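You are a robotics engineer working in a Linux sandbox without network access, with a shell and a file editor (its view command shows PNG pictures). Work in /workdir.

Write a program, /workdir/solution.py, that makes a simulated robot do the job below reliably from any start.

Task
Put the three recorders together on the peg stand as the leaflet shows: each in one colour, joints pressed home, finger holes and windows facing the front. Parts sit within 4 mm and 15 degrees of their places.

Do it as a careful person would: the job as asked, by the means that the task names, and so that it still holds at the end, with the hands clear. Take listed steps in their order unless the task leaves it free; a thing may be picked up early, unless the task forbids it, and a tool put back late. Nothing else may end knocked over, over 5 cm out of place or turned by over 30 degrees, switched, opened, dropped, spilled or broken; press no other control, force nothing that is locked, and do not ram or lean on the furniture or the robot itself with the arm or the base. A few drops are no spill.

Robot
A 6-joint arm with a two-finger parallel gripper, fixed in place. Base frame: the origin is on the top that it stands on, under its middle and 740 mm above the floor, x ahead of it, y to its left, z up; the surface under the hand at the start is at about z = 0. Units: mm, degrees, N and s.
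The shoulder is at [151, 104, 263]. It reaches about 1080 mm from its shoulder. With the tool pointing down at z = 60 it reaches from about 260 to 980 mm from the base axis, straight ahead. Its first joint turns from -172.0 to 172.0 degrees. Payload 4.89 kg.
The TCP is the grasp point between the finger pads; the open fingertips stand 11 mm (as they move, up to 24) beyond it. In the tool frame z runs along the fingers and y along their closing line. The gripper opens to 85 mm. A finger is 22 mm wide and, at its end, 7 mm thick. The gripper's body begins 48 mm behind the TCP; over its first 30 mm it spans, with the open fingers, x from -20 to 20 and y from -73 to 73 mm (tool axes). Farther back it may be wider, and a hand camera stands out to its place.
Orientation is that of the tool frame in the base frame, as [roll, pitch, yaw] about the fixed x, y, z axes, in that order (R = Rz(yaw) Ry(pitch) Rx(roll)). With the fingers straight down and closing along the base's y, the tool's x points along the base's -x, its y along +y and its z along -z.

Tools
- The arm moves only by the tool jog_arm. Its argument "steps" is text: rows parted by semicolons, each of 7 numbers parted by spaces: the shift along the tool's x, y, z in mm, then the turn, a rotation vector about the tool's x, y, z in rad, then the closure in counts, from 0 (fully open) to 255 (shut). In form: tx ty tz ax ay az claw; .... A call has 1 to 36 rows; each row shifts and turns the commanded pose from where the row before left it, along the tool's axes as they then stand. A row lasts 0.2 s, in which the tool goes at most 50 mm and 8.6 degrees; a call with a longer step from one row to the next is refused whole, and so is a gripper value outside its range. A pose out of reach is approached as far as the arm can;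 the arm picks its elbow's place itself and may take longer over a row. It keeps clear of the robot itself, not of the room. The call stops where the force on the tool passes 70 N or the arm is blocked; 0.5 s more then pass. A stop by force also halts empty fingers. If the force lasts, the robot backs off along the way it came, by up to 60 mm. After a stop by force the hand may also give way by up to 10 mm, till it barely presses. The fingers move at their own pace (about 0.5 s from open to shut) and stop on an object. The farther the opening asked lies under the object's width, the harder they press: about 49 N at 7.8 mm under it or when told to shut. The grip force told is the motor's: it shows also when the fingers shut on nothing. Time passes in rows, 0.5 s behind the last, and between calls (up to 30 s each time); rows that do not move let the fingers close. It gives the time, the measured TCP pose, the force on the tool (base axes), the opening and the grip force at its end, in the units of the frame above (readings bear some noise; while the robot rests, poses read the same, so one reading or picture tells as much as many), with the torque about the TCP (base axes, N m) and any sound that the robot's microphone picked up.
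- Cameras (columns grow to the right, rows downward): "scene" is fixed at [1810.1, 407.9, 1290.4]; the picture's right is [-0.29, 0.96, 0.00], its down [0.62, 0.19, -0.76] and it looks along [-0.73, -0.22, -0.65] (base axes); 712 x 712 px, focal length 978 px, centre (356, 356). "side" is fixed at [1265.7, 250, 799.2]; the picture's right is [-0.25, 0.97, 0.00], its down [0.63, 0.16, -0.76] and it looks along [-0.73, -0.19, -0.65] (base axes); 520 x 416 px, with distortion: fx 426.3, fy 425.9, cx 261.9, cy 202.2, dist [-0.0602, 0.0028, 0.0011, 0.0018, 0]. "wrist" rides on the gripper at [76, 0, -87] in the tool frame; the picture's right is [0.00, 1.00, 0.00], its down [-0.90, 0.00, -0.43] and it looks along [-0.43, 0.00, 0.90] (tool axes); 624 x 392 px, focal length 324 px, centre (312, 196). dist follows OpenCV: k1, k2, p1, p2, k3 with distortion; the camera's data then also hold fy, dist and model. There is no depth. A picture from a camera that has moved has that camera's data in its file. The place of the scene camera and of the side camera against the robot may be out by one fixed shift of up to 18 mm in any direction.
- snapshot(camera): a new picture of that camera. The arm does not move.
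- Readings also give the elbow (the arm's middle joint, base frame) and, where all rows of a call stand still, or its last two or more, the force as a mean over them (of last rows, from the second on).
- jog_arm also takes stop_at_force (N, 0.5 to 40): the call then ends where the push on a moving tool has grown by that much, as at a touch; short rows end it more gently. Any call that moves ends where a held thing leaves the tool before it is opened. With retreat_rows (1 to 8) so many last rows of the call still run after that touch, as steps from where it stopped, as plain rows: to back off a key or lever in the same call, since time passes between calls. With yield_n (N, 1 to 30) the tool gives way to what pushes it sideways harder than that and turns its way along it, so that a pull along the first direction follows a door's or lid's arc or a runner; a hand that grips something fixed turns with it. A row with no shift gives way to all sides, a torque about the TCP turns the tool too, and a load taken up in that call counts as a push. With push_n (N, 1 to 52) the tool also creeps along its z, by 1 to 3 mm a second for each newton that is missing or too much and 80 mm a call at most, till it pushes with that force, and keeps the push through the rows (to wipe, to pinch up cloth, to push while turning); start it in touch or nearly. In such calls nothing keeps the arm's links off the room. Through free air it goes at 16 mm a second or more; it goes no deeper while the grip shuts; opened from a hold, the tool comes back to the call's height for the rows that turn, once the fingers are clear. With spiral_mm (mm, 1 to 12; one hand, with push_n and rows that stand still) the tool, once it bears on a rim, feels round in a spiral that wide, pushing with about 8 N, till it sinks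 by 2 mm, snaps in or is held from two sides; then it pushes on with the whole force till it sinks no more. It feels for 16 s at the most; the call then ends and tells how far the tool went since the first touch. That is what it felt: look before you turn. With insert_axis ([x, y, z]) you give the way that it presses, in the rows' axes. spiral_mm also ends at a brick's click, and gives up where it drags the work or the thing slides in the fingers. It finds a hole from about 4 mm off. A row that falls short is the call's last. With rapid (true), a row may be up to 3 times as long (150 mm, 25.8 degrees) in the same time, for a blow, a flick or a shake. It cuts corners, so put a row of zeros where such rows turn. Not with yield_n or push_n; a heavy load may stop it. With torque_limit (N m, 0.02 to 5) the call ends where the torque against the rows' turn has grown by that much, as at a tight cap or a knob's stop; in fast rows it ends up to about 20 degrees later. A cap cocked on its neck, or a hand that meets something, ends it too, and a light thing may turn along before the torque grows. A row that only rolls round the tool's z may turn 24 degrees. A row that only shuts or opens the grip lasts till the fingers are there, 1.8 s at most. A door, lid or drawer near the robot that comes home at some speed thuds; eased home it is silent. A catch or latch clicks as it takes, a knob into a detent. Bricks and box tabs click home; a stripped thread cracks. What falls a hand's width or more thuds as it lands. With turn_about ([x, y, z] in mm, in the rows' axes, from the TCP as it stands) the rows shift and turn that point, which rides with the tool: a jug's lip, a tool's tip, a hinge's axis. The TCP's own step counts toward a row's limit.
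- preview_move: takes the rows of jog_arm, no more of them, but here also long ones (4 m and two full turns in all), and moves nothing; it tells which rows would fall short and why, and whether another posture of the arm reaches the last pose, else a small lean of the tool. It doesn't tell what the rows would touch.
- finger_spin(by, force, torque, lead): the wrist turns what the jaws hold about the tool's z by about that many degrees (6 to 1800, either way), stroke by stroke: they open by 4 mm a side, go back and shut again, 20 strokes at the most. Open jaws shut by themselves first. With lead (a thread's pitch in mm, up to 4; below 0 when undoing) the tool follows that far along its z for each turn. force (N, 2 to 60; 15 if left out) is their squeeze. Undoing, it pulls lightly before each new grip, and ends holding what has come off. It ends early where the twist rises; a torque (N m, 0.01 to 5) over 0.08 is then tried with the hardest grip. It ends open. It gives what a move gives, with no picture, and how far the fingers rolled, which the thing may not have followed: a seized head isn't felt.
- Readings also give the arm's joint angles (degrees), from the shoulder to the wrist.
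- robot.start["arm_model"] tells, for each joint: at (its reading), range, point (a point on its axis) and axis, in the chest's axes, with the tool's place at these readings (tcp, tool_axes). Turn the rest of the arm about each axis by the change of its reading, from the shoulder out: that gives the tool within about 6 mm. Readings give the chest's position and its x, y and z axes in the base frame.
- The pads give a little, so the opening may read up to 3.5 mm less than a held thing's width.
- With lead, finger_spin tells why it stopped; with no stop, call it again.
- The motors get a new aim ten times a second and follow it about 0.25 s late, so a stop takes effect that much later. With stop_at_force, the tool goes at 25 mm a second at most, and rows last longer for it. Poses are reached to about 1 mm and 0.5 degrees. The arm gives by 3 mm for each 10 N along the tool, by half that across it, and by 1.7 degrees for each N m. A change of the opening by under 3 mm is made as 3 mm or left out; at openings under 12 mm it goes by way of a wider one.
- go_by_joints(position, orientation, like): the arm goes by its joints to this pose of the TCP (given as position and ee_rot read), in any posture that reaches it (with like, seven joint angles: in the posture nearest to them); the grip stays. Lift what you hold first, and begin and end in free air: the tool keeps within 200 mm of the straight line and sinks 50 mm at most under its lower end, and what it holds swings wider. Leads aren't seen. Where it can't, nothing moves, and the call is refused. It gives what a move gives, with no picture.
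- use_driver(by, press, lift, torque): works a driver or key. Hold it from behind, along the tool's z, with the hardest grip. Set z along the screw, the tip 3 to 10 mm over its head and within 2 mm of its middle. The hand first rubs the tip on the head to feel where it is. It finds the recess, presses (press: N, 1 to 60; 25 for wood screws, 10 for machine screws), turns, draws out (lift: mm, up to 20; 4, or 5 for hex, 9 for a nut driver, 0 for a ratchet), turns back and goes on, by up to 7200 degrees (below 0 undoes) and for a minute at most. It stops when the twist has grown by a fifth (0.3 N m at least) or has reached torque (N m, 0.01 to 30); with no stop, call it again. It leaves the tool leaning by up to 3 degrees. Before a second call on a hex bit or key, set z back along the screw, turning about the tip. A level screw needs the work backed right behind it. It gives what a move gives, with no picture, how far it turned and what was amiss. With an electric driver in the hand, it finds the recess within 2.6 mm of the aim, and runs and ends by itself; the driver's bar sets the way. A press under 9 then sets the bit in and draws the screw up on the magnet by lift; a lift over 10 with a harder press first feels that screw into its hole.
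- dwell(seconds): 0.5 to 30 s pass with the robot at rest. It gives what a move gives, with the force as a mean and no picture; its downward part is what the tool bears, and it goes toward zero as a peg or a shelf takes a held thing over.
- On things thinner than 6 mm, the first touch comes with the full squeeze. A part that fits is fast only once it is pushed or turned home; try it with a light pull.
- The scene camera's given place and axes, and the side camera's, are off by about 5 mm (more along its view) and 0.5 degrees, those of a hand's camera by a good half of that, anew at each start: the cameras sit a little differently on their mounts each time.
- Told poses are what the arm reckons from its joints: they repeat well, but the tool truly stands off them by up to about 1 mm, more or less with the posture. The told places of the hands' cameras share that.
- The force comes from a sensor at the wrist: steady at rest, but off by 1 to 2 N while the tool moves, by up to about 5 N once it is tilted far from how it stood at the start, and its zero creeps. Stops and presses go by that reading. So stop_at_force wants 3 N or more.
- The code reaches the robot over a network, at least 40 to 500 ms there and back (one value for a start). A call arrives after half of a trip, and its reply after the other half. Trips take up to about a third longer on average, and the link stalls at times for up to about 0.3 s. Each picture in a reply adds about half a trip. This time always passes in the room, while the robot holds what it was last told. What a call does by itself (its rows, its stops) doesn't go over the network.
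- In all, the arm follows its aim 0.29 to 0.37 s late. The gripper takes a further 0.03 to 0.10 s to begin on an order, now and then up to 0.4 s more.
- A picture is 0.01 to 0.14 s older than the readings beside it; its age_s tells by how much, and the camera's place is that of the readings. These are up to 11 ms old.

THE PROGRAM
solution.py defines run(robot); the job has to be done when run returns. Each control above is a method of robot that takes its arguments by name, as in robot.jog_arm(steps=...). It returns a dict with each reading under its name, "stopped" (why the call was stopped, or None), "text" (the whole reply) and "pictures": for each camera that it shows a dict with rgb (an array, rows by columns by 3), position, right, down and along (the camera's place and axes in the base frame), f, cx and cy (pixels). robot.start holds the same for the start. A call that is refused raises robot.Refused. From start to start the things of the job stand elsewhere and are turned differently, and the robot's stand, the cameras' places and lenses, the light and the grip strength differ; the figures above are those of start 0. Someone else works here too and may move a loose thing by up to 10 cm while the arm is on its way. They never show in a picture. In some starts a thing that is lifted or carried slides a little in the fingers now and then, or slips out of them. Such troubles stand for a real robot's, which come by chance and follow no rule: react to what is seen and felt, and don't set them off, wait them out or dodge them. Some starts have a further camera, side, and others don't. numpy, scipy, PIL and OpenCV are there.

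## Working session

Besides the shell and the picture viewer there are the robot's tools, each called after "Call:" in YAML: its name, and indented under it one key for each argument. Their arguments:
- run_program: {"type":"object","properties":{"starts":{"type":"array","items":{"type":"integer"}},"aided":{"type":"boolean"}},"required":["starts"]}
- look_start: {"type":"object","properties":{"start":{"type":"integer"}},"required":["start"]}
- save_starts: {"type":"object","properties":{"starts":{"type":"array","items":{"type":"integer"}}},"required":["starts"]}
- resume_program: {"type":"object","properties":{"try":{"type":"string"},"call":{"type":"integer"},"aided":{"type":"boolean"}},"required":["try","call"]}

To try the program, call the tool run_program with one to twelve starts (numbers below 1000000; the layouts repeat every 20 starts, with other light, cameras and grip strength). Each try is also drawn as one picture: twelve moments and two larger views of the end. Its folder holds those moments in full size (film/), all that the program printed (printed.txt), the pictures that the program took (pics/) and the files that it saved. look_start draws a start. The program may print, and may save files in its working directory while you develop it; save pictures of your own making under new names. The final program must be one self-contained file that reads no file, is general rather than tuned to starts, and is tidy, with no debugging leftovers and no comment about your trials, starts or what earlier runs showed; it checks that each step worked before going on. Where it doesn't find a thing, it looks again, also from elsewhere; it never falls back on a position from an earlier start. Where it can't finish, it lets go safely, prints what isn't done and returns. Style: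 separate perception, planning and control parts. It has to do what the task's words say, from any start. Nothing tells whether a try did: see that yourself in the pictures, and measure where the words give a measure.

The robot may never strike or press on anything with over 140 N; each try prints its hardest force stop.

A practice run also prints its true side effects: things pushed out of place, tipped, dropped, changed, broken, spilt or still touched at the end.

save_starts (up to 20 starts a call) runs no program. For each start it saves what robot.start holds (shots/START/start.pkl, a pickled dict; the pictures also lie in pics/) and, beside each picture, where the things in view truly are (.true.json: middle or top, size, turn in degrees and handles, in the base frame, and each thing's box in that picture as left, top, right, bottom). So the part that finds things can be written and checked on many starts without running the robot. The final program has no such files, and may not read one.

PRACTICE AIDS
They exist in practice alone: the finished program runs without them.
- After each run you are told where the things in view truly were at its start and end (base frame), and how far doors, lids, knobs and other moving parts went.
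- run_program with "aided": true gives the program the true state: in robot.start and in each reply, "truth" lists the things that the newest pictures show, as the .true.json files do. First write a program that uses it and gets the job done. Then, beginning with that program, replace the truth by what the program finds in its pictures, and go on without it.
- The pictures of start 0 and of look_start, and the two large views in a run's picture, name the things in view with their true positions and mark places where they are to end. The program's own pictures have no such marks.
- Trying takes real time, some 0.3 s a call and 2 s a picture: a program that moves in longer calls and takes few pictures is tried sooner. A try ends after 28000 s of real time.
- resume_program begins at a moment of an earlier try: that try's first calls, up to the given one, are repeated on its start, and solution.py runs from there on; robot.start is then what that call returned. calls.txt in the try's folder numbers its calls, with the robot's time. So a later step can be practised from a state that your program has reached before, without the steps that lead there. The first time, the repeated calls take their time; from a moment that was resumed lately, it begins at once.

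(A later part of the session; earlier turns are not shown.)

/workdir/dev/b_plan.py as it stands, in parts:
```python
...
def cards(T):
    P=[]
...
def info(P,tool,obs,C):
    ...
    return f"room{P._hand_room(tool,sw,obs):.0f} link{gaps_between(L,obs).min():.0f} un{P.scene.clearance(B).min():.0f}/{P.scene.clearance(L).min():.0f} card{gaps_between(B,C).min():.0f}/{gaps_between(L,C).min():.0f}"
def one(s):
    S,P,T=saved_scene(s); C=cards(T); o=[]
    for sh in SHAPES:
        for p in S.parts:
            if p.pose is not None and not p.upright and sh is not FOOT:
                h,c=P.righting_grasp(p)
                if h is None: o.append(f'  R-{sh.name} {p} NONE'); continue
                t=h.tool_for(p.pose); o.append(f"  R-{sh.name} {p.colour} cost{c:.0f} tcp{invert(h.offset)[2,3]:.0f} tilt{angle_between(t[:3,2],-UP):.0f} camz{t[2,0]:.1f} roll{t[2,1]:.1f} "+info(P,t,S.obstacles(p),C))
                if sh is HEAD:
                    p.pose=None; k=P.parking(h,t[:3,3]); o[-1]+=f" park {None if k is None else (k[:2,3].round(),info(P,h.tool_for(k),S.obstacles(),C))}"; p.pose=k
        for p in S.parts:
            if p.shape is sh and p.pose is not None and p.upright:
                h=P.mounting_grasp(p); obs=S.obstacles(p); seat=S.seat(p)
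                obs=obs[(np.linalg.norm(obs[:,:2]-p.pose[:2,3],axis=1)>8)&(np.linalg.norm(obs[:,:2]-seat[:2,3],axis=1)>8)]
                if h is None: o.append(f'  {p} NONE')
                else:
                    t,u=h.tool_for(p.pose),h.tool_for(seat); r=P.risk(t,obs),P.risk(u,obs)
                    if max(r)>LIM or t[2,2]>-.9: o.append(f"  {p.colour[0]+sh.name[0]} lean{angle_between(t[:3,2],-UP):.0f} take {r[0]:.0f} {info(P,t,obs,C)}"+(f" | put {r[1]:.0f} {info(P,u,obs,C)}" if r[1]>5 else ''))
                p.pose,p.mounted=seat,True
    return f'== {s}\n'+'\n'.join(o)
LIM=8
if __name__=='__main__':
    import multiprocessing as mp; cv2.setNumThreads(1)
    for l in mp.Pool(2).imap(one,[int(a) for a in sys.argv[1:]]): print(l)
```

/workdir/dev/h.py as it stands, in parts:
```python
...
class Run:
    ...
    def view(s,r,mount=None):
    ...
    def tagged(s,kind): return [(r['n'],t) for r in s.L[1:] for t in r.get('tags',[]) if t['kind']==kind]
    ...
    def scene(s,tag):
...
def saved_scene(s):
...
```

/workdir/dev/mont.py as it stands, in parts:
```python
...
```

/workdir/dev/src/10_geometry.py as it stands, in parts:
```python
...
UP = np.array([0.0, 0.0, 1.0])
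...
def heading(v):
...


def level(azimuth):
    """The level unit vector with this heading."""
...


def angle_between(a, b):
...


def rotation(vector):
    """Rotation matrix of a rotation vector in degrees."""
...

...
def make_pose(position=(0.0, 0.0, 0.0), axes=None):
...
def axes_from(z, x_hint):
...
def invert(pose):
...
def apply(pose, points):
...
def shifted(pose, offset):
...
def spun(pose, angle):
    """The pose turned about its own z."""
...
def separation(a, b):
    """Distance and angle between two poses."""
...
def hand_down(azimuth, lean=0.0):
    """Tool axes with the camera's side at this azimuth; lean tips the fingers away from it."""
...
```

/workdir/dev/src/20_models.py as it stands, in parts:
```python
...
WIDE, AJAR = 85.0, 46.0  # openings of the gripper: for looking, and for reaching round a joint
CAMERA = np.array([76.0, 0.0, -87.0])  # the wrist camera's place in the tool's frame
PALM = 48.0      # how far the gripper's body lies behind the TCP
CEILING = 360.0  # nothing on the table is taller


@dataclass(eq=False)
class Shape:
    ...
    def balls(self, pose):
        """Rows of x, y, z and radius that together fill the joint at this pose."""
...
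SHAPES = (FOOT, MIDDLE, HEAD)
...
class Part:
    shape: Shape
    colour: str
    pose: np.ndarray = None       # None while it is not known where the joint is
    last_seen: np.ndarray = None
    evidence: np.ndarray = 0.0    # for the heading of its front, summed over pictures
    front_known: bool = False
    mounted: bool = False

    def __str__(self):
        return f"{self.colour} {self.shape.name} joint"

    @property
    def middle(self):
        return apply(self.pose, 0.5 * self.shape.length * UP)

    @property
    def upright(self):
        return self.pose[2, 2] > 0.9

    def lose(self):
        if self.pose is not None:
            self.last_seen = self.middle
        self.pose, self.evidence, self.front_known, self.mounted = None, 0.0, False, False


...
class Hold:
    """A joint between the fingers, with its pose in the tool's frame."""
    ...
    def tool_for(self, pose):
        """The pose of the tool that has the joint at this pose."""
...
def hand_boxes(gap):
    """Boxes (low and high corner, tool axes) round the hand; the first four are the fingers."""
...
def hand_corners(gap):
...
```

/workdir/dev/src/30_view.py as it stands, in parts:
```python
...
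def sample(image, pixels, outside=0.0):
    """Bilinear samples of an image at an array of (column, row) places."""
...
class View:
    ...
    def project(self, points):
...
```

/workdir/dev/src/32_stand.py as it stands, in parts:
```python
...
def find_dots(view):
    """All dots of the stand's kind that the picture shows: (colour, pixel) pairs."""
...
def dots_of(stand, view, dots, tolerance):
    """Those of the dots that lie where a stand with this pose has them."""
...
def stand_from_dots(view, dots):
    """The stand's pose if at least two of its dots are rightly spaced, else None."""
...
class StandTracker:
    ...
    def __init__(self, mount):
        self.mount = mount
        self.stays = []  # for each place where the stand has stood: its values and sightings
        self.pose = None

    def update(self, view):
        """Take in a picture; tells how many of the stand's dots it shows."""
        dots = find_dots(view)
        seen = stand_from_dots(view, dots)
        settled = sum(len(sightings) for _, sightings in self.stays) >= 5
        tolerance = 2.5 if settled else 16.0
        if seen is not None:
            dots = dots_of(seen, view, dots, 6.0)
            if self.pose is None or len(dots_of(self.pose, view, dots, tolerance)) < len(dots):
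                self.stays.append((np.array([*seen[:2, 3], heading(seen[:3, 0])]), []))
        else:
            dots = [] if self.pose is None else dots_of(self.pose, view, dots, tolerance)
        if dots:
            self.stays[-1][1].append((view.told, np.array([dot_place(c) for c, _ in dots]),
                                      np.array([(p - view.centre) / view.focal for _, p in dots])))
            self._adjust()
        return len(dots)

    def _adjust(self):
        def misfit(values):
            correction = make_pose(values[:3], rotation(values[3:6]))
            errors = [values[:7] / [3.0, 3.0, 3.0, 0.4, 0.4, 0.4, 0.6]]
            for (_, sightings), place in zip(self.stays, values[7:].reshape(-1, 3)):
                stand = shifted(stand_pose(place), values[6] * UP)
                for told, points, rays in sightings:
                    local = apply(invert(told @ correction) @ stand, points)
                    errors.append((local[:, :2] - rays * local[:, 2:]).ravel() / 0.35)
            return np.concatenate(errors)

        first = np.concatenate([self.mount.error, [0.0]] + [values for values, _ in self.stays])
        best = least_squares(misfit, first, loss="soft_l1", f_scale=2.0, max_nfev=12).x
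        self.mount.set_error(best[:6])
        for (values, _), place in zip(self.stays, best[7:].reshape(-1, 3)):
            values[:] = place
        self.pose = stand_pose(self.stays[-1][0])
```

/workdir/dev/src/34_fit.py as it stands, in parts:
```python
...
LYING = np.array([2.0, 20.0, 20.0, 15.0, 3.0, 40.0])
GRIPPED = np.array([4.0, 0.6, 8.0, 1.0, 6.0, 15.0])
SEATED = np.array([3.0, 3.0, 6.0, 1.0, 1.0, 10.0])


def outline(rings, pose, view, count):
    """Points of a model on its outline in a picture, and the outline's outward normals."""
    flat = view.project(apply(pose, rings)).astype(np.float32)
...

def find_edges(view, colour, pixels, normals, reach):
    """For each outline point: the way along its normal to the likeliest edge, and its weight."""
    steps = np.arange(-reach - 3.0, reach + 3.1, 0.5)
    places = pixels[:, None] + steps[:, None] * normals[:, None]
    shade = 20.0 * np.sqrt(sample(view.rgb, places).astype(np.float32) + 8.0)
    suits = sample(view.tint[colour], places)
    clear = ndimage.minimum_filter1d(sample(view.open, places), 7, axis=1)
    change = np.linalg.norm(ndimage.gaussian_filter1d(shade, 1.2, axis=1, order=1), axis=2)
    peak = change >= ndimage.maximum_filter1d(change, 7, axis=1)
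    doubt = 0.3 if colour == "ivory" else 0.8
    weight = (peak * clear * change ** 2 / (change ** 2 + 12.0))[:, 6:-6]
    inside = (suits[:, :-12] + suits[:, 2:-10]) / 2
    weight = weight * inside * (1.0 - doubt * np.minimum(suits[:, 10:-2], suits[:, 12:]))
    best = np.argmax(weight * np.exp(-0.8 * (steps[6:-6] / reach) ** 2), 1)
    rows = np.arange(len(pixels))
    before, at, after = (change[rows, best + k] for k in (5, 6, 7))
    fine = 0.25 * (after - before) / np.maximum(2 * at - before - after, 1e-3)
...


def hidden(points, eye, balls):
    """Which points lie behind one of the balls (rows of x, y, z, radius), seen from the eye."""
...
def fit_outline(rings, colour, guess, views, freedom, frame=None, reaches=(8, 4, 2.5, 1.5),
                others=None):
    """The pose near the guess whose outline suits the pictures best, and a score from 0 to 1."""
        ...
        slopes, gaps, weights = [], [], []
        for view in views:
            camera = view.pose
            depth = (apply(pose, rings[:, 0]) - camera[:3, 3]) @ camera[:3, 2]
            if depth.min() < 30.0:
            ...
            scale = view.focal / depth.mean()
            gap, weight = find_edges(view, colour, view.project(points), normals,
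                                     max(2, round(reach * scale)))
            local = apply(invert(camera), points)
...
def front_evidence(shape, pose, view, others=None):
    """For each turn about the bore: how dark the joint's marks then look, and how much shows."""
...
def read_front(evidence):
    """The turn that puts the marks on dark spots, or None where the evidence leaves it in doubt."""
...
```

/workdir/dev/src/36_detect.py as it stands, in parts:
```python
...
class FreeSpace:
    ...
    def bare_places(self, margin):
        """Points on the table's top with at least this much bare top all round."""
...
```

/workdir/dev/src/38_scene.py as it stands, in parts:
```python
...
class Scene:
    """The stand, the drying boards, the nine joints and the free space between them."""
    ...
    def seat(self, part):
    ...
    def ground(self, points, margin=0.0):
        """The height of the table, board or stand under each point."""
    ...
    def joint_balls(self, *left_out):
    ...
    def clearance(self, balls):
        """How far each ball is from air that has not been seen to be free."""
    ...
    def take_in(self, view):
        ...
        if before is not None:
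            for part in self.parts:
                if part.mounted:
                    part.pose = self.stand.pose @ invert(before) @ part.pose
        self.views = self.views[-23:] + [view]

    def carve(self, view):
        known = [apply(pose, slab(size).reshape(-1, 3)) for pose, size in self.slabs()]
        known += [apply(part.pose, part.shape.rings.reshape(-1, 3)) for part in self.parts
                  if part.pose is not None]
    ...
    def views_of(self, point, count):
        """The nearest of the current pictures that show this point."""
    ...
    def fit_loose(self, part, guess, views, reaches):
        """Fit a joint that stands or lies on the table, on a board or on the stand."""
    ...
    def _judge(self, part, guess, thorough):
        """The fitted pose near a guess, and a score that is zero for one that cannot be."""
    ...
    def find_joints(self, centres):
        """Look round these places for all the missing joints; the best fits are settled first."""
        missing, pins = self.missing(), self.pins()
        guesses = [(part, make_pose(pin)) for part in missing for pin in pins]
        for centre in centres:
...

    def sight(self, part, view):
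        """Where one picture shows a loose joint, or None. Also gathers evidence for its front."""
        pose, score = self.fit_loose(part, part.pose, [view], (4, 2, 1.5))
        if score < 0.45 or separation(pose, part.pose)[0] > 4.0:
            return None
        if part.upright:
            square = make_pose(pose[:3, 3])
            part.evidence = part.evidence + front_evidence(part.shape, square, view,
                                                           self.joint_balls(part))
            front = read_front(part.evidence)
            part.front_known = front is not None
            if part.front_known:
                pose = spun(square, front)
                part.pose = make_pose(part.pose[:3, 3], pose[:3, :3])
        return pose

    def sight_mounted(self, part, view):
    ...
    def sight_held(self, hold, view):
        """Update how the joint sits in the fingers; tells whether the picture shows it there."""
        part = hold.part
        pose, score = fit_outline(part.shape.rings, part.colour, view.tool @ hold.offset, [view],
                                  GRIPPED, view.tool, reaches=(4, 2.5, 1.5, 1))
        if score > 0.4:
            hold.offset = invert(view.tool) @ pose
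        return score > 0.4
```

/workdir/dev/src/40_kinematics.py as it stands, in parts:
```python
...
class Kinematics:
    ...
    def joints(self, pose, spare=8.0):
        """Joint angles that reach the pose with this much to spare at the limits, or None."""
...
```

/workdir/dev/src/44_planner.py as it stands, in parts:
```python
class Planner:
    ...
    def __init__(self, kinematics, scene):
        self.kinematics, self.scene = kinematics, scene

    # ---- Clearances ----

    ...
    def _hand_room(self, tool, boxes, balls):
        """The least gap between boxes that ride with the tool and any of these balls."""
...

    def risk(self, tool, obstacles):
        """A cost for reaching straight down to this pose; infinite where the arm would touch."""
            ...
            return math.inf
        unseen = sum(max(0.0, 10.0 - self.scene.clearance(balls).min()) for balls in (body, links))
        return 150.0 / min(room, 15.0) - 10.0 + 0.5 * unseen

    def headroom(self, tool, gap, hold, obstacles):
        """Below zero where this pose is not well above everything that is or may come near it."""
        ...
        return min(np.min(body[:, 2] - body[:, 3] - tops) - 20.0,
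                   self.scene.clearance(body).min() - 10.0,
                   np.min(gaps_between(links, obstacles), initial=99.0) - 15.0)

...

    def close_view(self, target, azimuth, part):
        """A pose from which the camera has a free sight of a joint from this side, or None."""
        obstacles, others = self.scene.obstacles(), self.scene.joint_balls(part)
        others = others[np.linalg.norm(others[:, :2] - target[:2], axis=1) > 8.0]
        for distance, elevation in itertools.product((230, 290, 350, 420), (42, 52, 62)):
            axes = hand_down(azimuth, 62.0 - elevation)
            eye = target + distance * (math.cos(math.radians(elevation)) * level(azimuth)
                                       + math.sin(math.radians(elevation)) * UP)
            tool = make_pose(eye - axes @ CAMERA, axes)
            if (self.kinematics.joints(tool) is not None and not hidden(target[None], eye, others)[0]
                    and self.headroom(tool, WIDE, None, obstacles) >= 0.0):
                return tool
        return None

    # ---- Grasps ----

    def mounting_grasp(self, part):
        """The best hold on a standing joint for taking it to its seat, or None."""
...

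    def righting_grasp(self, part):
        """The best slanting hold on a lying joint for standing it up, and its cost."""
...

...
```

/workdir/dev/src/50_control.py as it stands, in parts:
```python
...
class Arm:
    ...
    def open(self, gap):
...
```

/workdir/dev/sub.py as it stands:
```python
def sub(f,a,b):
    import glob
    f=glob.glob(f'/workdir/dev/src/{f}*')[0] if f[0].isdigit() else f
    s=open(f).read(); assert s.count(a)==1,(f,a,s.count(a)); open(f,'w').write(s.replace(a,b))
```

View /workdir/dev/z.png

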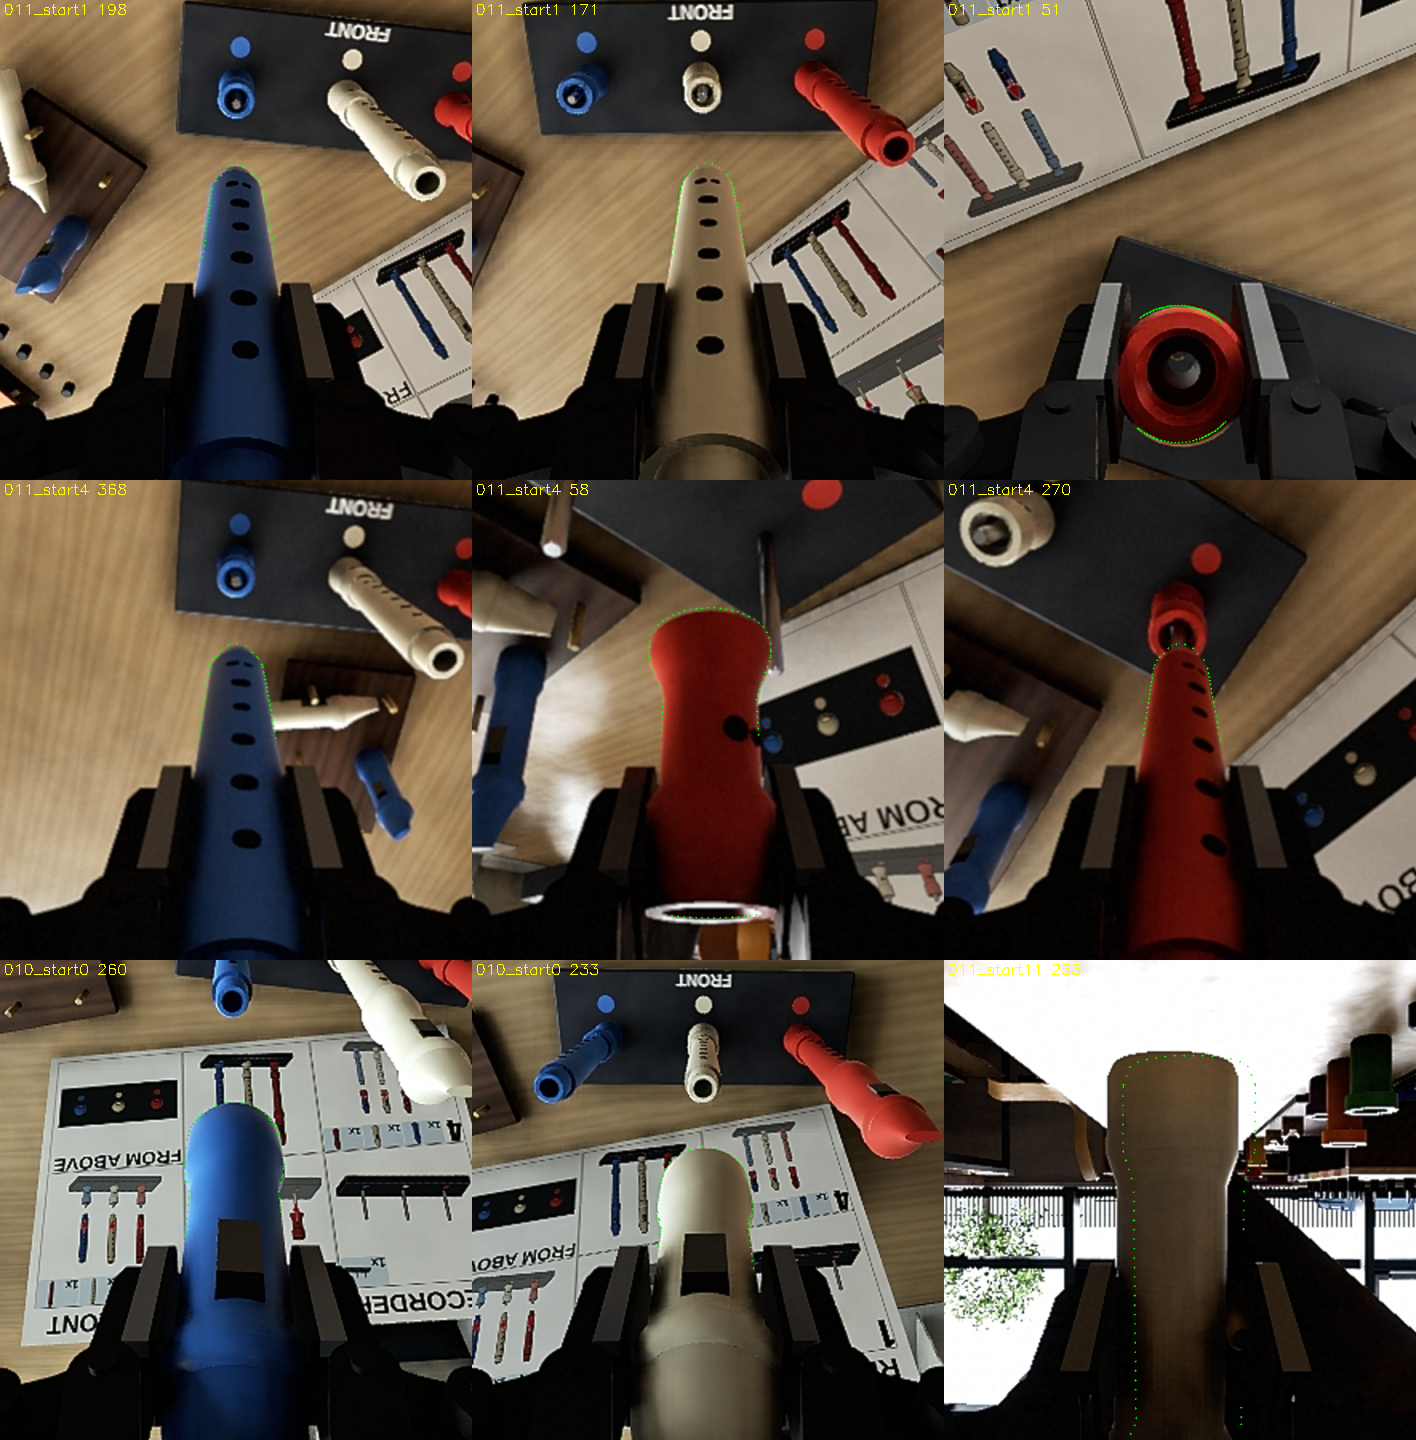

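```bash
cd /workdir && grep -h STAND runs/011_start10/log.txt | head -8; cat > dev/e.py <<'E'
import sys; sys.path.insert(0,'/workdir/dev')
from sub import sub
sub('20','CEILING = 360.0  # nothing on the table is taller\n','CEILING = 360.0  # nothing on the table is taller\nLEAFLET_TOP = 270.0\n')
sub('20','''    front_known: bool = False
    mounted: bool = False
''','''    front_known: bool = False
    mounted: bool = False         # it has been put on its seat
    felt_home: bool = False       # the hand felt it go all the way in
''')
sub('32','''        self.pose = None

    def update''','''        self.rumours = []  # poses far from the known one, and from where each was seen
        self.pose = None

    def update''')
sub('32','''        dots = find_dots(view)
        seen = stand_from_dots(view, dots)
        settled = sum(len(sightings) for _, sightings in self.stays) >= 5
        tolerance = 2.5 if settled else 16.0
        if seen is not None:
            dots = dots_of(seen, view, dots, 6.0)
            if self.pose is None or len(dots_of(self.pose, view, dots, tolerance)) < len(dots):
                self.stays.append((np.array([*seen[:2, 3], heading(seen[:3, 0])]), []))
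        else:
            dots = [] if self.pose is None else dots_of(self.pose, view, dots, tolerance)
''','''        found = find_dots(view)
        settled = sum(len(sightings) for _, sightings in self.stays) >= 5
        dots = [] if self.pose is None else dots_of(self.pose, view, found, 2.5 if settled else 16.0)
        seen = stand_from_dots(view, found)
        if (seen is not None and len(dots_of(seen, view, found, 6.0)) > len(dots)
                and self._believe(seen, view)):
            dots = dots_of(seen, view, found, 6.0)
            self.stays.append((np.array([*seen[:2, 3], heading(seen[:3, 0])]), []))
''')
sub('32','''    def _adjust(self):''','''    def _believe(self, seen, view):
        """The leaflet shows dots too, so a far jump counts only when seen from two places."""
        if self.pose is None or np.all(np.less(separation(seen, self.pose), (130.0, 45.0))):
            return True
        agreed = any(separation(seen, pose)[0] < 16.0 and np.linalg.norm(view.position - eye) > 60.0
                     for pose, eye in self.rumours)
        self.rumours.append((seen, view.position))
        if agreed:
            self.stays, self.rumours = [stay for stay in self.stays if len(stay[1]) > 1], []
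        return agreed

    def _adjust(self):''')
sub('34','''GRIPPED = np.array([4.0, 0.6, 8.0, 1.0, 6.0, 15.0])
SEATED = np.array([3.0, 3.0, 6.0, 1.0, 1.0, 10.0])
''','''SEATED = np.array([3.0, 3.0, 6.0, 1.0, 1.0, 10.0])
UNMOVED = np.array([0.08, 0.15, 0.08, 0.03, 0.03, 0.1])
SLID = np.array([0.08, 0.15, 8.0, 0.03, 0.03, 0.1])
SWUNG = np.array([1.5, 0.15, 8.0, 0.03, 8.0, 0.1])
''')
sub('34','''def find_edges(view, colour, pixels, normals, reach):
    """For each outline point: the way along its normal to the likeliest edge, and its weight."""
''','''def find_edges(view, colour, pixels, normals, reach, scale):
    """For each outline point: the way along its normal to the likeliest edge, and its weight."""
    reach = max(2, round(reach * scale))
''')
sub('34','''    inside = (suits[:, :-12] + suits[:, 2:-10]) / 2
''','''    inside = (suits[:, :-12] + suits[:, 2:-10]) / 2
    if scale > 1.2:  # from near, the rim shows gloss rather than the thing's own colour
        deeper = sample(view.tint[colour], places[:, 6:-6] - 2.8 * scale * normals[:, None])
        inside = np.maximum(inside, 0.7 * deeper)
''')
sub('34','''view.project(points), normals,
                                     max(2, round(reach * scale)))''','''view.project(points), normals, reach, scale)''')
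sub('38','''        missing, pins = self.missing(), self.pins()
''','''        for part in self.parts:
            if (part.pose is not None and not part.mounted
                    and cdist([part.middle[:2]], np.array(centres)[:, :2]).min() < 200.0):
                pose, score = self._judge(part, part.pose, False)
                if score < 0.45 or separation(pose, part.pose)[0] > 4.0:
                    part.lose()
        missing, pins = self.missing(), self.pins()
''')
sub('38','''"""Look round these places for all the missing joints; the best fits are settled first."""''','''"""Look round these places for missing and moved joints; the best fits are settled first."""''')
sub('38','''                for view in views:
                    self.sight(part, view)
''','''                for view in views if part.upright else ():
                    self.sight(part, view)
''')
sub('38','''        """Where one picture shows a loose joint, or None. Also gathers evidence for its front."""
        pose, score = self.fit_loose(part, part.pose, [view], (4, 2, 1.5))
        if score < 0.45 or separation(pose, part.pose)[0] > 4.0:
            return None
        if part.upright:
            square = make_pose(pose[:3, 3])
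            part.evidence = part.evidence + front_evidence(part.shape, square, view,
                                                           self.joint_balls(part))
            front = read_front(part.evidence)
            part.front_known = front is not None
            if part.front_known:
                pose = spun(square, front)
                part.pose = make_pose(part.pose[:3, 3], pose[:3, :3])
        return pose
''','''        """Where one picture shows a standing joint, or None. Gathers evidence for its front."""
        pose, score = self.fit_loose(part, part.pose, [view], (4, 2, 1.5))
        if score < 0.4 or separation(pose, part.pose)[0] > 4.0:
            return None
        square = make_pose(pose[:3, 3])
        part.evidence = part.evidence + front_evidence(part.shape, square, view,
                                                       self.joint_balls(part))
        front = read_front(part.evidence)
        if front is not None:
            part.front_known, part.pose = True, spun(make_pose(part.pose[:3, 3]), front)
        return make_pose(pose[:3, 3], part.pose[:3, :3]) if part.front_known else pose

    def sight_lying(self, part, view):
        """Where a new picture and the earlier ones together show a lying joint, or None."""
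        earlier = [other for other in self.views_of(part.middle, 5) if other is not view]
        pose, _ = self.fit_loose(part, part.pose, [view] + earlier, (3, 2, 1.5))
        _, score = fit_outline(part.shape.rings, part.colour, pose, [view], 3.0 * UNMOVED,
                               reaches=(2, 1.5), others=self.joint_balls(part))
        return pose if score > 0.35 else None
''')
sub('38','''        """Update how the joint sits in the fingers; tells whether the picture shows it there."""
        part = hold.part
        pose, score = fit_outline(part.shape.rings, part.colour, view.tool @ hold.offset, [view],
                                  GRIPPED, view.tool, reaches=(4, 2.5, 1.5, 1))
        if score > 0.4:
            hold.offset = invert(view.tool) @ pose
        return score > 0.4
''','''        """Correct how the joint sits in the fingers, if the picture shows that it has moved."""
        part, pose = hold.part, view.tool @ hold.offset
        bore = pose[:3, 2]
        frame = make_pose(view.tool[:3, 3], axes_from(bore, np.cross(view.tool[:3, 1], bore)))
        best = 0.3
        for freedom, reaches in ((UNMOVED, (2, 1)), (SLID, (6, 3, 2, 1)), (SWUNG, (10, 5, 3, 2, 1))):
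            fitted, score = fit_outline(part.shape.rings, part.colour, pose, [view], freedom, frame,
                                        reaches)
            if score > best + 0.15:
                best, hold.offset = score, invert(view.tool) @ fitted
''')
E
python dev/e.py && export OMP_NUM_THREADS=1 OPENBLAS_NUM_THREADS=1 && cat > dev/b_held.py <<'E'
exec(open('/workdir/dev/h.py').read())
def one(name):
    R=Run(name); o=[]; last=None
    for n,t in R.tagged('held'):
        if t['part']==last: continue
        last=t['part']
        v=R.view(n); S=Scene(); p=S.parts[t['part']]; g=t['guess']; l=f'{name[3:]} {n} {p.colour[0]+p.shape.name[0]}'
        for dz,ry in ((0,0),(3,0),(7,0),(0,2),(3,-6)):
            guess=make_pose(axes=rotation([0,ry,0]))@g@make_pose(dz*UP)
            h=Hold(p,guess); S.sight_held(h,v); d=(v.tool@h.offset-v.tool@g)[:3,3]
            l+=f' |{np.hypot(*d[:2]):4.1f}{d[2]:5.1f}'
        o.append(l)
    return '\n'.join(o)
if __name__=='__main__':
    import multiprocessing as mp; cv2.setNumThreads(1)
    for l in mp.Pool(2).imap(one,[a.split('/')[-1] for a in sys.argv[1:]]): print(l)
E
python dev/b_held.py runs/010* runs/011_start{1,3,4,11}
```

```text
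[8 t18] STAND [ 424.3 -400.9    0. ] yaw23 tilt0.0
[40 t109] STAND [ 310.5 -273.9    0. ] yaw-91 tilt0.0
[44 t124] STAND [ 423.1 -396.5    0. ] yaw23 tilt0.0
_start0 49 rf | 0.0  0.0 | 0.0  0.6 | 0.0  0.6 | 0.5  0.3 | 0.6  0.2
_start0 73 if | 0.1  0.0 | 0.1  0.6 | 0.1  0.6 | 0.1  0.6 | 0.1  0.7
_start0 100 bf | 0.1  0.0 | 0.1  0.2 | 0.1  0.2 | 0.5  0.1 | 0.5  0.2
_start0 129 rm | 0.1  0.0 | 0.1  3.0 | 0.1  7.0 | 3.9 11.5 | 0.2  0.8
_start0 151 im | 0.1  0.0 | 0.1  3.0 | 0.1  7.0 | 1.1  0.3 | 0.1  2.8
_start0 174 bm | 0.0 -0.0 | 0.1  3.0 | 0.0  7.0 | 1.3  1.1 | 0.4  3.5
_start0 203 rh | 0.0  0.0 | 0.0  3.0 | 0.0  1.2 | 2.9  0.0 | 2.5 -5.2
_start0 233 ih | 0.0  0.0 | 0.1  3.0 | 0.0  1.5 | 2.5  6.7 | 0.1  1.5
_start0 260 bh | 0.0  0.0 | 0.0  3.0 | 0.0  0.9 | 2.7  5.2 | 0.1  0.6
_start1 51 rf | 0.1  0.0 | 0.0  3.0 | 0.1  0.5 | 1.9  0.0 | 5.7  0.0
_start1 82 if | 0.1  0.8 | 0.1  0.8 | 0.1  0.8 | 0.5  0.8 | 0.4  0.8
_start1 110 bf | 0.0 -0.0 | 0.0 -0.1 | 0.0 -0.1 | 0.0 -0.1 | 0.0 -0.0
_start1 140 rm | 0.1 -0.0 | 0.1  3.0 | 0.0  7.0 | 4.2  0.0 | 0.2 -1.7
_start1 171 im | 0.0  0.0 | 0.0  3.0 | 0.0  7.0 | 4.3  0.1 | 6.3  5.6
_start1 198 bm | 0.1  0.0 | 0.1  3.0 | 0.0  7.0 | 0.2  1.4 | 0.2  4.9
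_start3 47 rf | 0.1  0.0 | 0.0  0.2 | 0.0  0.2 | 0.3  0.0 | 0.3  0.1
_start3 77 if | 0.0  0.0 | 0.0  0.5 | 2.1 10.1 | 0.7  0.2 | 0.7  0.3
_start3 105 bf | 0.0 -0.0 | 0.0 -0.4 | 0.0 -0.3 | 0.2 -0.3 | 0.2 -0.2
_start3 132 rm | 0.1  0.0 | 0.1  3.0 | 0.0  7.0 | 3.9  9.6 | 0.3  0.1
_start3 156 im | 0.1 -0.0 | 0.1  3.0 | 0.1  1.4 | 3.9  9.6 |12.6  3.6
_start3 181 bm | 0.0 -0.0 | 0.0  3.0 | 0.0 -2.6 | 4.0  8.3 | 1.3  0.9
_start3 250 rh | 0.1 -0.0 | 0.1  3.0 | 0.1 -1.0 | 2.6  5.3 | 0.6 -3.1
_start3 298 bh | 0.1 -0.0 | 0.1  3.0 | 0.1 -0.8 | 2.7  4.9 | 0.6 -2.9
_start4 58 rf | 7.0 -3.6 | 6.9 -3.5 | 6.8 -3.4 | 7.0 -3.6 | 5.9 -2.7
_start4 202 if | 0.0 -0.0 | 0.0 -0.0 | 4.3  9.5 | 0.3  0.2 | 0.3  0.3
_start4 243 bf | 0.0 -0.0 | 0.1 -0.5 | 0.1 -0.5 | 0.3 -0.6 | 0.3 -0.7
_start4 270 rm | 0.0  0.0 | 0.0  3.0 | 0.0  7.0 | 1.5 -1.2 | 1.2 -0.3
_start4 334 im | 0.1  0.0 | 0.1  3.0 | 0.1  7.0 | 3.9 13.3 | 1.0  0.9
_start4 368 bm | 0.0  0.0 | 0.0  3.0 | 0.0  7.0 | 3.8 11.4 | 6.5  3.2
_start11 52 rf | 0.0  0.0 | 0.0  0.2 | 0.0  0.2 | 0.8 -0.1 | 0.8 -0.0
_start11 80 if | 0.0  0.0 | 0.0  0.2 | 0.0  0.2 | 0.1  0.1 | 0.0  0.3
_start11 110 bf | 0.9 -0.6 | 0.9 -0.5 | 0.9 -0.5 | 0.9 -0.6 | 6.6  1.3
_start11 144 rm | 0.1  0.0 | 0.1  3.0 | 0.1  7.0 | 0.5  0.7 | 0.2  2.6
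_start11 172 im | 0.1 -0.0 | 0.1  3.0 | 0.1  1.3 | 0.7  1.8 |12.4  3.6
_start11 201 bm | 0.1 -0.0 | 0.1  3.0 | 0.1  0.9 | 1.3  2.3 | 2.1  5.8
_start11 233 ih | 0.0  0.0 | 0.0  3.0 | 0.0  7.0 | 2.2 -0.5 | 6.3  5.1
_start11 252 rh | 0.0  0.0 | 0.0  3.0 | 0.0  1.0 | 2.6  6.6 | 0.0  0.7
_start11 283 ih | 0.0 -0.0 | 0.0  3.0 | 0.0 -0.2 | 2.6  5.4 | 0.8  1.5
```

```bash
cd /workdir && cat > dev/e.py <<'E'
import sys; sys.path.insert(0,'/workdir/dev')
from sub import sub
sub('34','SLID = np.array([0.08, 0.15, 8.0, 0.03, 0.03, 0.1])\nSWUNG = np.array([1.5, 0.15, 8.0, 0.03, 8.0, 0.1])\n','SLIPPED = np.array([0.3, 0.15, 4.0, 0.03, 6.0, 0.1])\n')
sub('38','((UNMOVED, (2, 1)), (SLID, (6, 3, 2, 1)), (SWUNG, (10, 5, 3, 2, 1)))','((UNMOVED, (2, 1)), (SLIPPED, (4, 2, 1)), (SLIPPED, (10, 5, 2, 1)))')
sub('38','''        best = 0.3
''','''        best = 0.35
''')
sub('38','if score > best + 0.15:','if score > best + 0.2:')
sub('44','''        self.kinematics, self.scene = kinematics, scene
''','''        self.kinematics, self.scene = kinematics, scene
        self.blocked = []  # poses of the tool on the way to which the arm met something
''')
sub('44','''    def risk(self, tool, obstacles):''','''    def _trespass(self, balls):
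        """A cost for entering air not seen to be free; steep where the leaflet might be."""
        room = self.scene.clearance(balls)
        low = np.maximum(room, balls[:, 2] - balls[:, 3] - LEAFLET_TOP)
        return 0.05 * max(0.0, 10.0 - room.min()) + 0.8 * max(0.0, 8.0 - low.min())

    def risk(self, tool, obstacles):''')
sub('44','''        unseen = sum(max(0.0, 10.0 - self.scene.clearance(balls).min()) for balls in (body, links))
        return 150.0 / min(room, 15.0) - 10.0 + 0.5 * unseen
''','''        failures = sum(np.all(np.less(separation(tool, pose), 20.0)) for pose in self.blocked)
        return (150.0 / min(room, 15.0) - 10.0 + self._trespass(body) + self._trespass(links)
                + 40.0 * failures)
''')
s=open('/workdir/dev/src/44_planner.py').read()
a=s.index('    def close_view'); b=s.index('    # ---- Grasps')
s=s[:a]+'''    def close_view(self, target, azimuth, part):
        """A pose from which the camera has a free sight of a joint from about this side, or None."""
        obstacles, others = self.scene.obstacles(), self.scene.joint_balls(part)
        others = others[np.linalg.norm(others[:, :2] - target[:2], axis=1) > 8.0] + [0, 0, 0, 6.0]
        ways = itertools.product((230, 280, 340, 420), (40, 50, 60), (0, 15, -15, 30, -30))
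        for distance, elevation, side in sorted(ways, key=lambda w: w[0] + 5 * w[1] + 3 * abs(w[2])):
            axes = hand_down(azimuth + side, 62.0 - elevation)
            eye = target + distance * (math.cos(math.radians(elevation)) * level(azimuth + side)
                                       + math.sin(math.radians(elevation)) * UP)
            tool = make_pose(eye - axes @ CAMERA, axes)
            if (self.kinematics.joints(tool) is not None and not hidden(target[None], eye, others)[0]
                    and self.headroom(tool, WIDE, None, obstacles) >= 0.0):
                return tool
        return None

'''+s[b:]
a=s.index('    def righting_grasp')
s=s[:a]+'''    def _slanting_hold(self, part, pose, slant, side, place, roll=0.0, height=12.0):
        """A hold across a joint that lies at this pose, the fingers slanting toward its lower end."""
        frame = spun(make_pose(pose[:3, 3], axes_from(pose[:3, 2], UP)), roll)
        tool = frame @ make_pose([height, 0.0, place], hand_down(90 - 90 * side, side * slant))
        return Hold(part, invert(tool) @ pose)

    def _lying_grasp(self, part, slant, side):
        """The cost of the best hold with this slant on a lying joint, and that hold."""
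        obstacles, own = self.scene.obstacles(part), part.shape.balls(part.pose)
        length, best, least = part.shape.length, None, math.inf
        for roll, place, height in itertools.product(
                (0, 15, -15), np.arange(12.0, 0.8 * length, 4.0), (12.0, 15.0)):
            cost = (0.2 * abs(roll) + 0.15 * abs(slant - 45) + height - 12.0 + (side < 0) * 2.0
                    + 0.1 * abs(place - 0.5 * length))
            if cost >= least:
                continue
            hold = self._slanting_hold(part, part.pose, slant, side, place, roll, height)
            tool = hold.tool_for(part.pose)
            if (place - 20.0 * math.sin(math.radians(slant)) >= 10.0
                    and self._hand_room(tool, hand_boxes(AJAR), own) > 4.0
                    and self.kinematics.joints(shifted(tool, 120.0 * UP)) is not None):
                cost += self.risk(tool, obstacles)
                if cost < least:
                    best, least = hold, cost
        return least, best

    def righting_grasp(self, part):
        """A hold on a lying joint for standing it up, else for laying it elsewhere; or None."""
        grasps = [self._lying_grasp(part, slant, side)
                  for slant in (55, 45, 35, 20, 0, -20) for side in (1, -1)]
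        grasps.sort(key=lambda grasp: grasp[0])
        for cost, hold in grasps:
            if cost < grasps[0][0] + 20.0 and self.standing_place(hold, part.middle) is not None:
                return hold
        return grasps[0][1]

    # ---- Places to leave a joint ----

    def _place(self, holds, rest, near):
        """Where on the bare table all the holds reach a joint in this resting pose, or None."""
        obstacles = self.scene.obstacles(holds[0].part)
        if apply(holds[0].tool_for(rest), hand_corners(AJAR))[:, 2].min() < 2.5:
            return None

        def detour(place):
            radius = np.linalg.norm((place - self.kinematics.shoulder)[:2])
            return 0.02 * np.linalg.norm((place - near)[:2]) + 0.05 * max(0, abs(radius - 570) - 130)

        spread = 0.0 if rest[2, 2] > 0.9 else 0.4 * holds[0].part.shape.length
        best, least = None, 35.0
        for place in sorted(self.scene.space.bare_places(60.0 + spread), key=detour):
            if detour(place) + 1.0 >= least:
                break
            if (cdist(place[None, :2], obstacles[:, :2]).min() < 90.0 + spread
                    or self.scene.ground(place, 50.0 + spread) > 0.0):
                continue
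            for turn in range(0, 360, 30):
                pose, cost = spun(make_pose(place), turn) @ rest, detour(place)
                for tool in (hold.tool_for(pose) for hold in holds):
                    liftable = self.kinematics.joints(shifted(tool, 150.0 * UP)) is not None
                    cost += self.risk(tool, obstacles) if liftable and cost < least else math.inf
                if cost < least:
                    best, least = pose, cost
        return best

    def standing_place(self, hold, near):
        return self._place([hold], np.eye(4), near)

    def lying_place(self, hold, near):
        """Where to lay the held joint so that a slanting hold can then stand it up, or None."""
        shape, fingers = hold.part.shape, hold.offset[2, :3]
        axes = axes_from(level(0.0), UP) @ axes_from(UP, 0.01 * level(0.0) - fingers).T
        rest = make_pose([-0.5 * shape.length, 0.0, shape.radius], axes)
        then = self._slanting_hold(hold.part, rest, 45, 1, 0.6 * shape.length, height=16.0)
        return self._place([hold, then], rest, near)


'''
open('/workdir/dev/src/44_planner.py','w').write(s)
sub('44','''                   self.scene.clearance(body).min() - 10.0,
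''','''                   self.scene.clearance(body).min() - 10.0, self._leaflet_room(links),
''')
sub('44','''    def _trespass(self, balls):
        """A cost for entering air not seen to be free; steep where the leaflet might be."""
        room = self.scene.clearance(balls)
        low = np.maximum(room, balls[:, 2] - balls[:, 3] - LEAFLET_TOP)
        return 0.05 * max(0.0, 10.0 - room.min()) + 0.8 * max(0.0, 8.0 - low.min())
''','''    def _leaflet_room(self, balls):
        """The least gap between these balls and unseen air that is no higher than the leaflet."""
        return np.maximum(self.scene.clearance(balls), balls[:, 2] - balls[:, 3] - LEAFLET_TOP).min()

    def _trespass(self, balls):
        """A cost for entering air that has not been seen to be free."""
        return (0.05 * max(0.0, 10.0 - self.scene.clearance(balls).min())
                + 0.8 * max(0.0, 8.0 - self._leaflet_room(balls)))
''')
E
python dev/e.py && python - <<'E'
s=open('/workdir/dev/b_plan.py').read()
a=s.index('def one(s)'); b=s.index('LIM=8')
s=s[:a]+'''def one(s):
    S,P,T=saved_scene(s); C=cards(T); o=[]
    for sh in SHAPES:
        for p in sorted([p for p in S.parts if p.shape is sh and p.pose is not None],key=lambda p:not p.upright):
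            for _ in range(2):
              if not p.upright:
                t0=time.time(); h=P.righting_grasp(p)
                if h is None: o.append(f'  R {p} NONE'); break
                t=h.tool_for(p.pose); o.append(f"  R {p.colour} cost{P.risk(t,S.obstacles(p)):.0f} tcp{invert(h.offset)[2,3]:.0f} tilt{angle_between(t[:3,2],-UP):.0f} camz{t[2,0]:.1f} roll{t[2,1]:.1f} "+info(P,t,S.obstacles(p),C))
                k=P.standing_place(h,t[:3,3]); w='stand'
                if k is None: k=P.lying_place(h,t[:3,3]); w='LAY'
                o[-1]+=f" {w} {None if k is None else f'{k[:2,3].round()} '+info(P,h.tool_for(k),S.obstacles(p),C)} {time.time()-t0:.0f}s"
                if k is None: break
                p.pose=k
            if p.upright:
                h=P.mounting_grasp(p); obs=S.obstacles(p); seat=S.seat(p)
                obs=obs[(np.linalg.norm(obs[:,:2]-p.pose[:2,3],axis=1)>8)&(np.linalg.norm(obs[:,:2]-seat[:2,3],axis=1)>8)]
                if h is None: o.append(f'  {p} NONE')
                else:
                    t,u=h.tool_for(p.pose),h.tool_for(seat); r=P.risk(t,obs),P.risk(u,obs)
                    if max(r)>LIM or t[2,2]>-.9: o.append(f"  {p.colour[0]+sh.name[0]} lean{angle_between(t[:3,2],-UP):.0f} take {r[0]:.0f} {info(P,t,obs,C)}"+(f" | put {r[1]:.0f} {info(P,u,obs,C)}" if r[1]>5 else ''))
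                p.pose,p.mounted=seat,True
    return f'== {s}\\n'+'\\n'.join(o)
'''+s[b:]
open('/workdir/dev/b_plan.py','w').write(s)
E
export OMP_NUM_THREADS=1 OPENBLAS_NUM_THREADS=1; time python dev/b_plan.py 0 1 2 3 4 5 7 8 9 10 11 12 14
```

```text
== 0

== 1
  if lean0 take 2 room17 link52 un116/-33 card133/74 | put 18 room63 link145 un111/-82 card150/90
  bf lean12 take 11 room15 link42 un92/-32 card124/94
  R ivory cost7 tcp28 tilt35 camz-0.5 roll-0.3 room9 link88 un114/31 card231/128 stand [ 653. -108.] room62 link65 un28/10 card359/287 1s
== 2
  bf lean0 take 26 room20 link73 un70/-72 card91/44 | put 17 room26 link145 un98/-65 card135/68
  R ivory cost11 tcp28 tilt44 camz0.6 roll-0.3 room7 link54 un116/32 card239/169 stand [ 473. -232.] room14 link36 un146/66 card229/234 1s
  ih lean36 take 1 room56 link28 un186/70 card220/234
  R blue cost7 tcp88 tilt71 camz0.9 roll0.0 room47 link108 un2/-5 card278/291 stand [593.  68.] room72 link69 un15/11 card321/237 1s
  bh lean0 take 12 room78 link153 un18/-35 card396/284
== 3
  if lean12 take 17 room6 link33 un154/70 card224/224
  bf lean12 take 0 room15 link42 un151/70 card189/222 | put 9 room26 link146 un41/-24 card89/134
  R ivory head joint NONE
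== 4
  rf lean36 take 3 room11 link107 un69/8 card86/155
  if lean12 take 21 room17 link71 un34/-93 card72/14
  bf lean12 take 17 room14 link42 un42/-56 card81/70
  R ivory cost53 tcp100 tilt31 camz0.5 roll0.0 room7 link92 un21/-40 card85/-31 stand [ 567. -293.] room69 link84 un121/43 card231/163 1s
== 5
  if lean12 take 6 room10 link65 un194/61 card228/186 | put 12 room46 link127 un22/-6 card63/99
  R ivory head joint NONE
== 7
  R ivory head joint NONE
== 8
  rf lean12 take 9 room16 link70 un23/-2 card48/139
  R red cost6 tcp28 tilt35 camz-0.5 roll-0.3 room9 link51 un86/82 card297/218 stand [ 535. -142.] room13 link78 un26/15 card372/294 1s
== 9
  R red cost0 tcp100 tilt47 camz0.7 roll0.3 room16 link111 un84/17 card336/165 stand [646. -94.] room52 link52 un73/58 card338/221 1s
  R ivory cost9 tcp28 tilt35 camz-0.6 roll0.0 room35 link20 un72/-80 card313/97 stand [736.  56.] room15 link44 un150/-22 card204/93 1s
== 10
  rf lean36 take 0 room35 link128 un108/16 card135/160
  if lean12 take 21 room5 link33 un122/-37 card177/102 | put 6 room56 link126 un71/-77 card113/82
  bf lean36 take 9 room15 link80 un99/-70 card121/52 | put 7 room17 link86 un49/-54 card87/102
  R ivory cost0 tcp64 tilt45 camz0.7 roll0.0 room22 link80 un88/8 card263/209 stand [ 663. -216.] room114 link159 un88/56 card352/273 0s
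  R blue head joint NONE
== 11
  if lean0 take 0 room17 link53 un203/2 card223/151 | put 18 room63 link145 un97/-71 card145/94
  R ivory cost4 tcp28 tilt35 camz-0.5 roll-0.3 room11 link106 un135/44 card266/196 stand [593. 279.] room42 link80 un37/25 card357/244 1s
== 12
  R red cost0 tcp64 tilt45 camz0.7 roll0.0 room42 link39 un184/80 card257/139 stand [ 629. -205.] room45 link77 un133/85 card333/224 0s
== 14
  R blue cost5 tcp28 tilt35 camz-0.6 roll0.0 room11 link38 un59/-17 card156/50 stand [546. 256.] room18 link36 un44/-7 card63/58 1s
  bh lean12 take 11 room23 link19 un36/2 card96/150
real	0m21.176s
user	0m37.818s
sys	0m0.252s
```

```bash
cd /workdir && cat > dev/e.py <<'E'
import sys; sys.path.insert(0,'/workdir/dev')
from sub import sub
sub('44','for slant in (55, 45, 35, 20, 0, -20)','for slant in (35, 45, 55, 70, 90, 115)')
sub('44','''"""A hold across a joint that lies at this pose, the fingers slanting toward its lower end."""''','''"""A hold on a lying joint: the fingers cross its bore at this place and under this angle."""''')
sub('44','''        tool = frame @ make_pose([height, 0.0, place], hand_down(90 - 90 * side, side * slant))
''','''        tool = frame @ make_pose([height, 0.0, place + height / math.tan(math.radians(slant))],
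                                 hand_down(90 - 90 * side, side * slant))
''')
sub('44','''            if (place - 20.0 * math.sin(math.radians(slant)) >= 10.0
                    and self._hand_room''','''            if (self._hand_room''')
sub('44','np.arange(12.0, 0.8 * length, 4.0)','np.arange(10.0, 0.75 * length, 4.0)')
sub('44','0.1 * abs(place - 0.5 * length))','0.15 * abs(place - 0.45 * length))')
sub('44','0.6 * shape.length, height=16.0','0.5 * shape.length, height=15.0')
E
python dev/e.py; export OMP_NUM_THREADS=1 OPENBLAS_NUM_THREADS=1; time python dev/b_plan.py 0 1 2 3 4 5 7 8 9 10 11 12 14 | grep -E "==| R |h lean"
```

```text
== 0
== 1
  R ivory cost0 tcp14 tilt17 camz-0.3 roll0.0 room20 link84 un121/53 card251/169 LAY None 1s
== 2
  R ivory cost6 tcp105 tilt32 camz0.5 roll-0.0 room10 link97 un99/10 card278/258 stand [ 473. -232.] room66 link68 un129/71 card244/229 2s
  ih lean36 take 1 room56 link28 un186/70 card220/234
  R blue cost32 tcp70 tilt46 camz0.7 roll0.0 room51 link130 un14/-29 card260/287 stand [593.  68.] room22 link102 un56/47 card359/259 1s
  bh lean0 take 12 room79 link153 un19/-35 card373/284
== 3
  R ivory head joint NONE
== 4
  R ivory cost0 tcp10 tilt4 camz-0.1 roll0.0 room30 link89 un194/9 card212/136 LAY [ 571. -235.] room74 link61 un201/53 card220/176 2s
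  R ivory cost0 tcp70 tilt45 camz0.7 roll-0.0 room134 link94 un61/16 card318/333 stand [ 627. -203.] room89 link80 un72/28 card272/162 0s
== 5
  R ivory cost8 tcp30 tilt20 camz-0.3 roll0.0 room10 link41 un49/-38 card282/82 stand [663. 114.] room54 link100 un14/-1 card207/157 1s
== 7
  R ivory cost24 tcp28 tilt22 camz-0.4 roll-0.0 room5 link16 un102/-8 card186/57 LAY [ 711. -162.] room100 link78 un45/35 card343/134 1s
  R ivory cost0 tcp70 tilt45 camz0.7 roll-0.0 room58 link38 un148/95 card257/180 stand [ 647. -162.] room67 link61 un167/68 card209/123 0s
== 8
  R red cost2 tcp82 tilt3 camz0.1 roll0.0 room13 link94 un106/92 card318/239 stand [475. 218.] room42 link41 un107/0 card120/169 2s
  rh lean36 take 0 room77 link41 un58/45 card93/136
== 9
  R red cost0 tcp102 tilt47 camz0.7 roll0.3 room18 link111 un85/16 card335/164 stand [646. -94.] room53 link52 un73/58 card338/221 2s
  R ivory cost3 tcp62 tilt20 camz-0.3 roll0.0 room42 link52 un76/-52 card316/106 stand [676.  56.] room17 link43 un145/-35 card204/84 1s
== 10
  R ivory cost0 tcp62 tilt45 camz0.7 roll0.0 room23 link80 un90/9 card262/208 stand [ 663. -216.] room114 link157 un88/55 card351/273 1s
  R blue cost47 tcp67 tilt25 camz-0.4 roll0.0 room63 link58 un0/-82 card11/-24 LAY [ 723. -190.] room146 link105 un58/77 card388/241 1s
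  R blue cost0 tcp70 tilt45 camz0.7 roll-0.0 room149 link120 un58/28 card396/286 stand [ 723. -126.] room71 link54 un113/68 card304/149 0s
== 11
  R ivory cost0 tcp22 tilt17 camz-0.3 roll0.0 room16 link60 un153/64 card264/184 stand [533.  99.] room60 link29 un101/44 card228/188 2s
== 12
  R red cost0 tcp70 tilt45 camz0.7 roll0.0 room45 link37 un185/78 card255/138 stand [ 629. -205.] room49 link83 un133/85 card336/222 0s
== 14
  R blue cost4 tcp34 tilt20 camz-0.3 roll0.0 room11 link25 un56/7 card161/75 stand [636. -44.] room75 link106 un45/18 card322/230 2s
real	0m25.353s
user	0m46.399s
sys	0m0.252s
```

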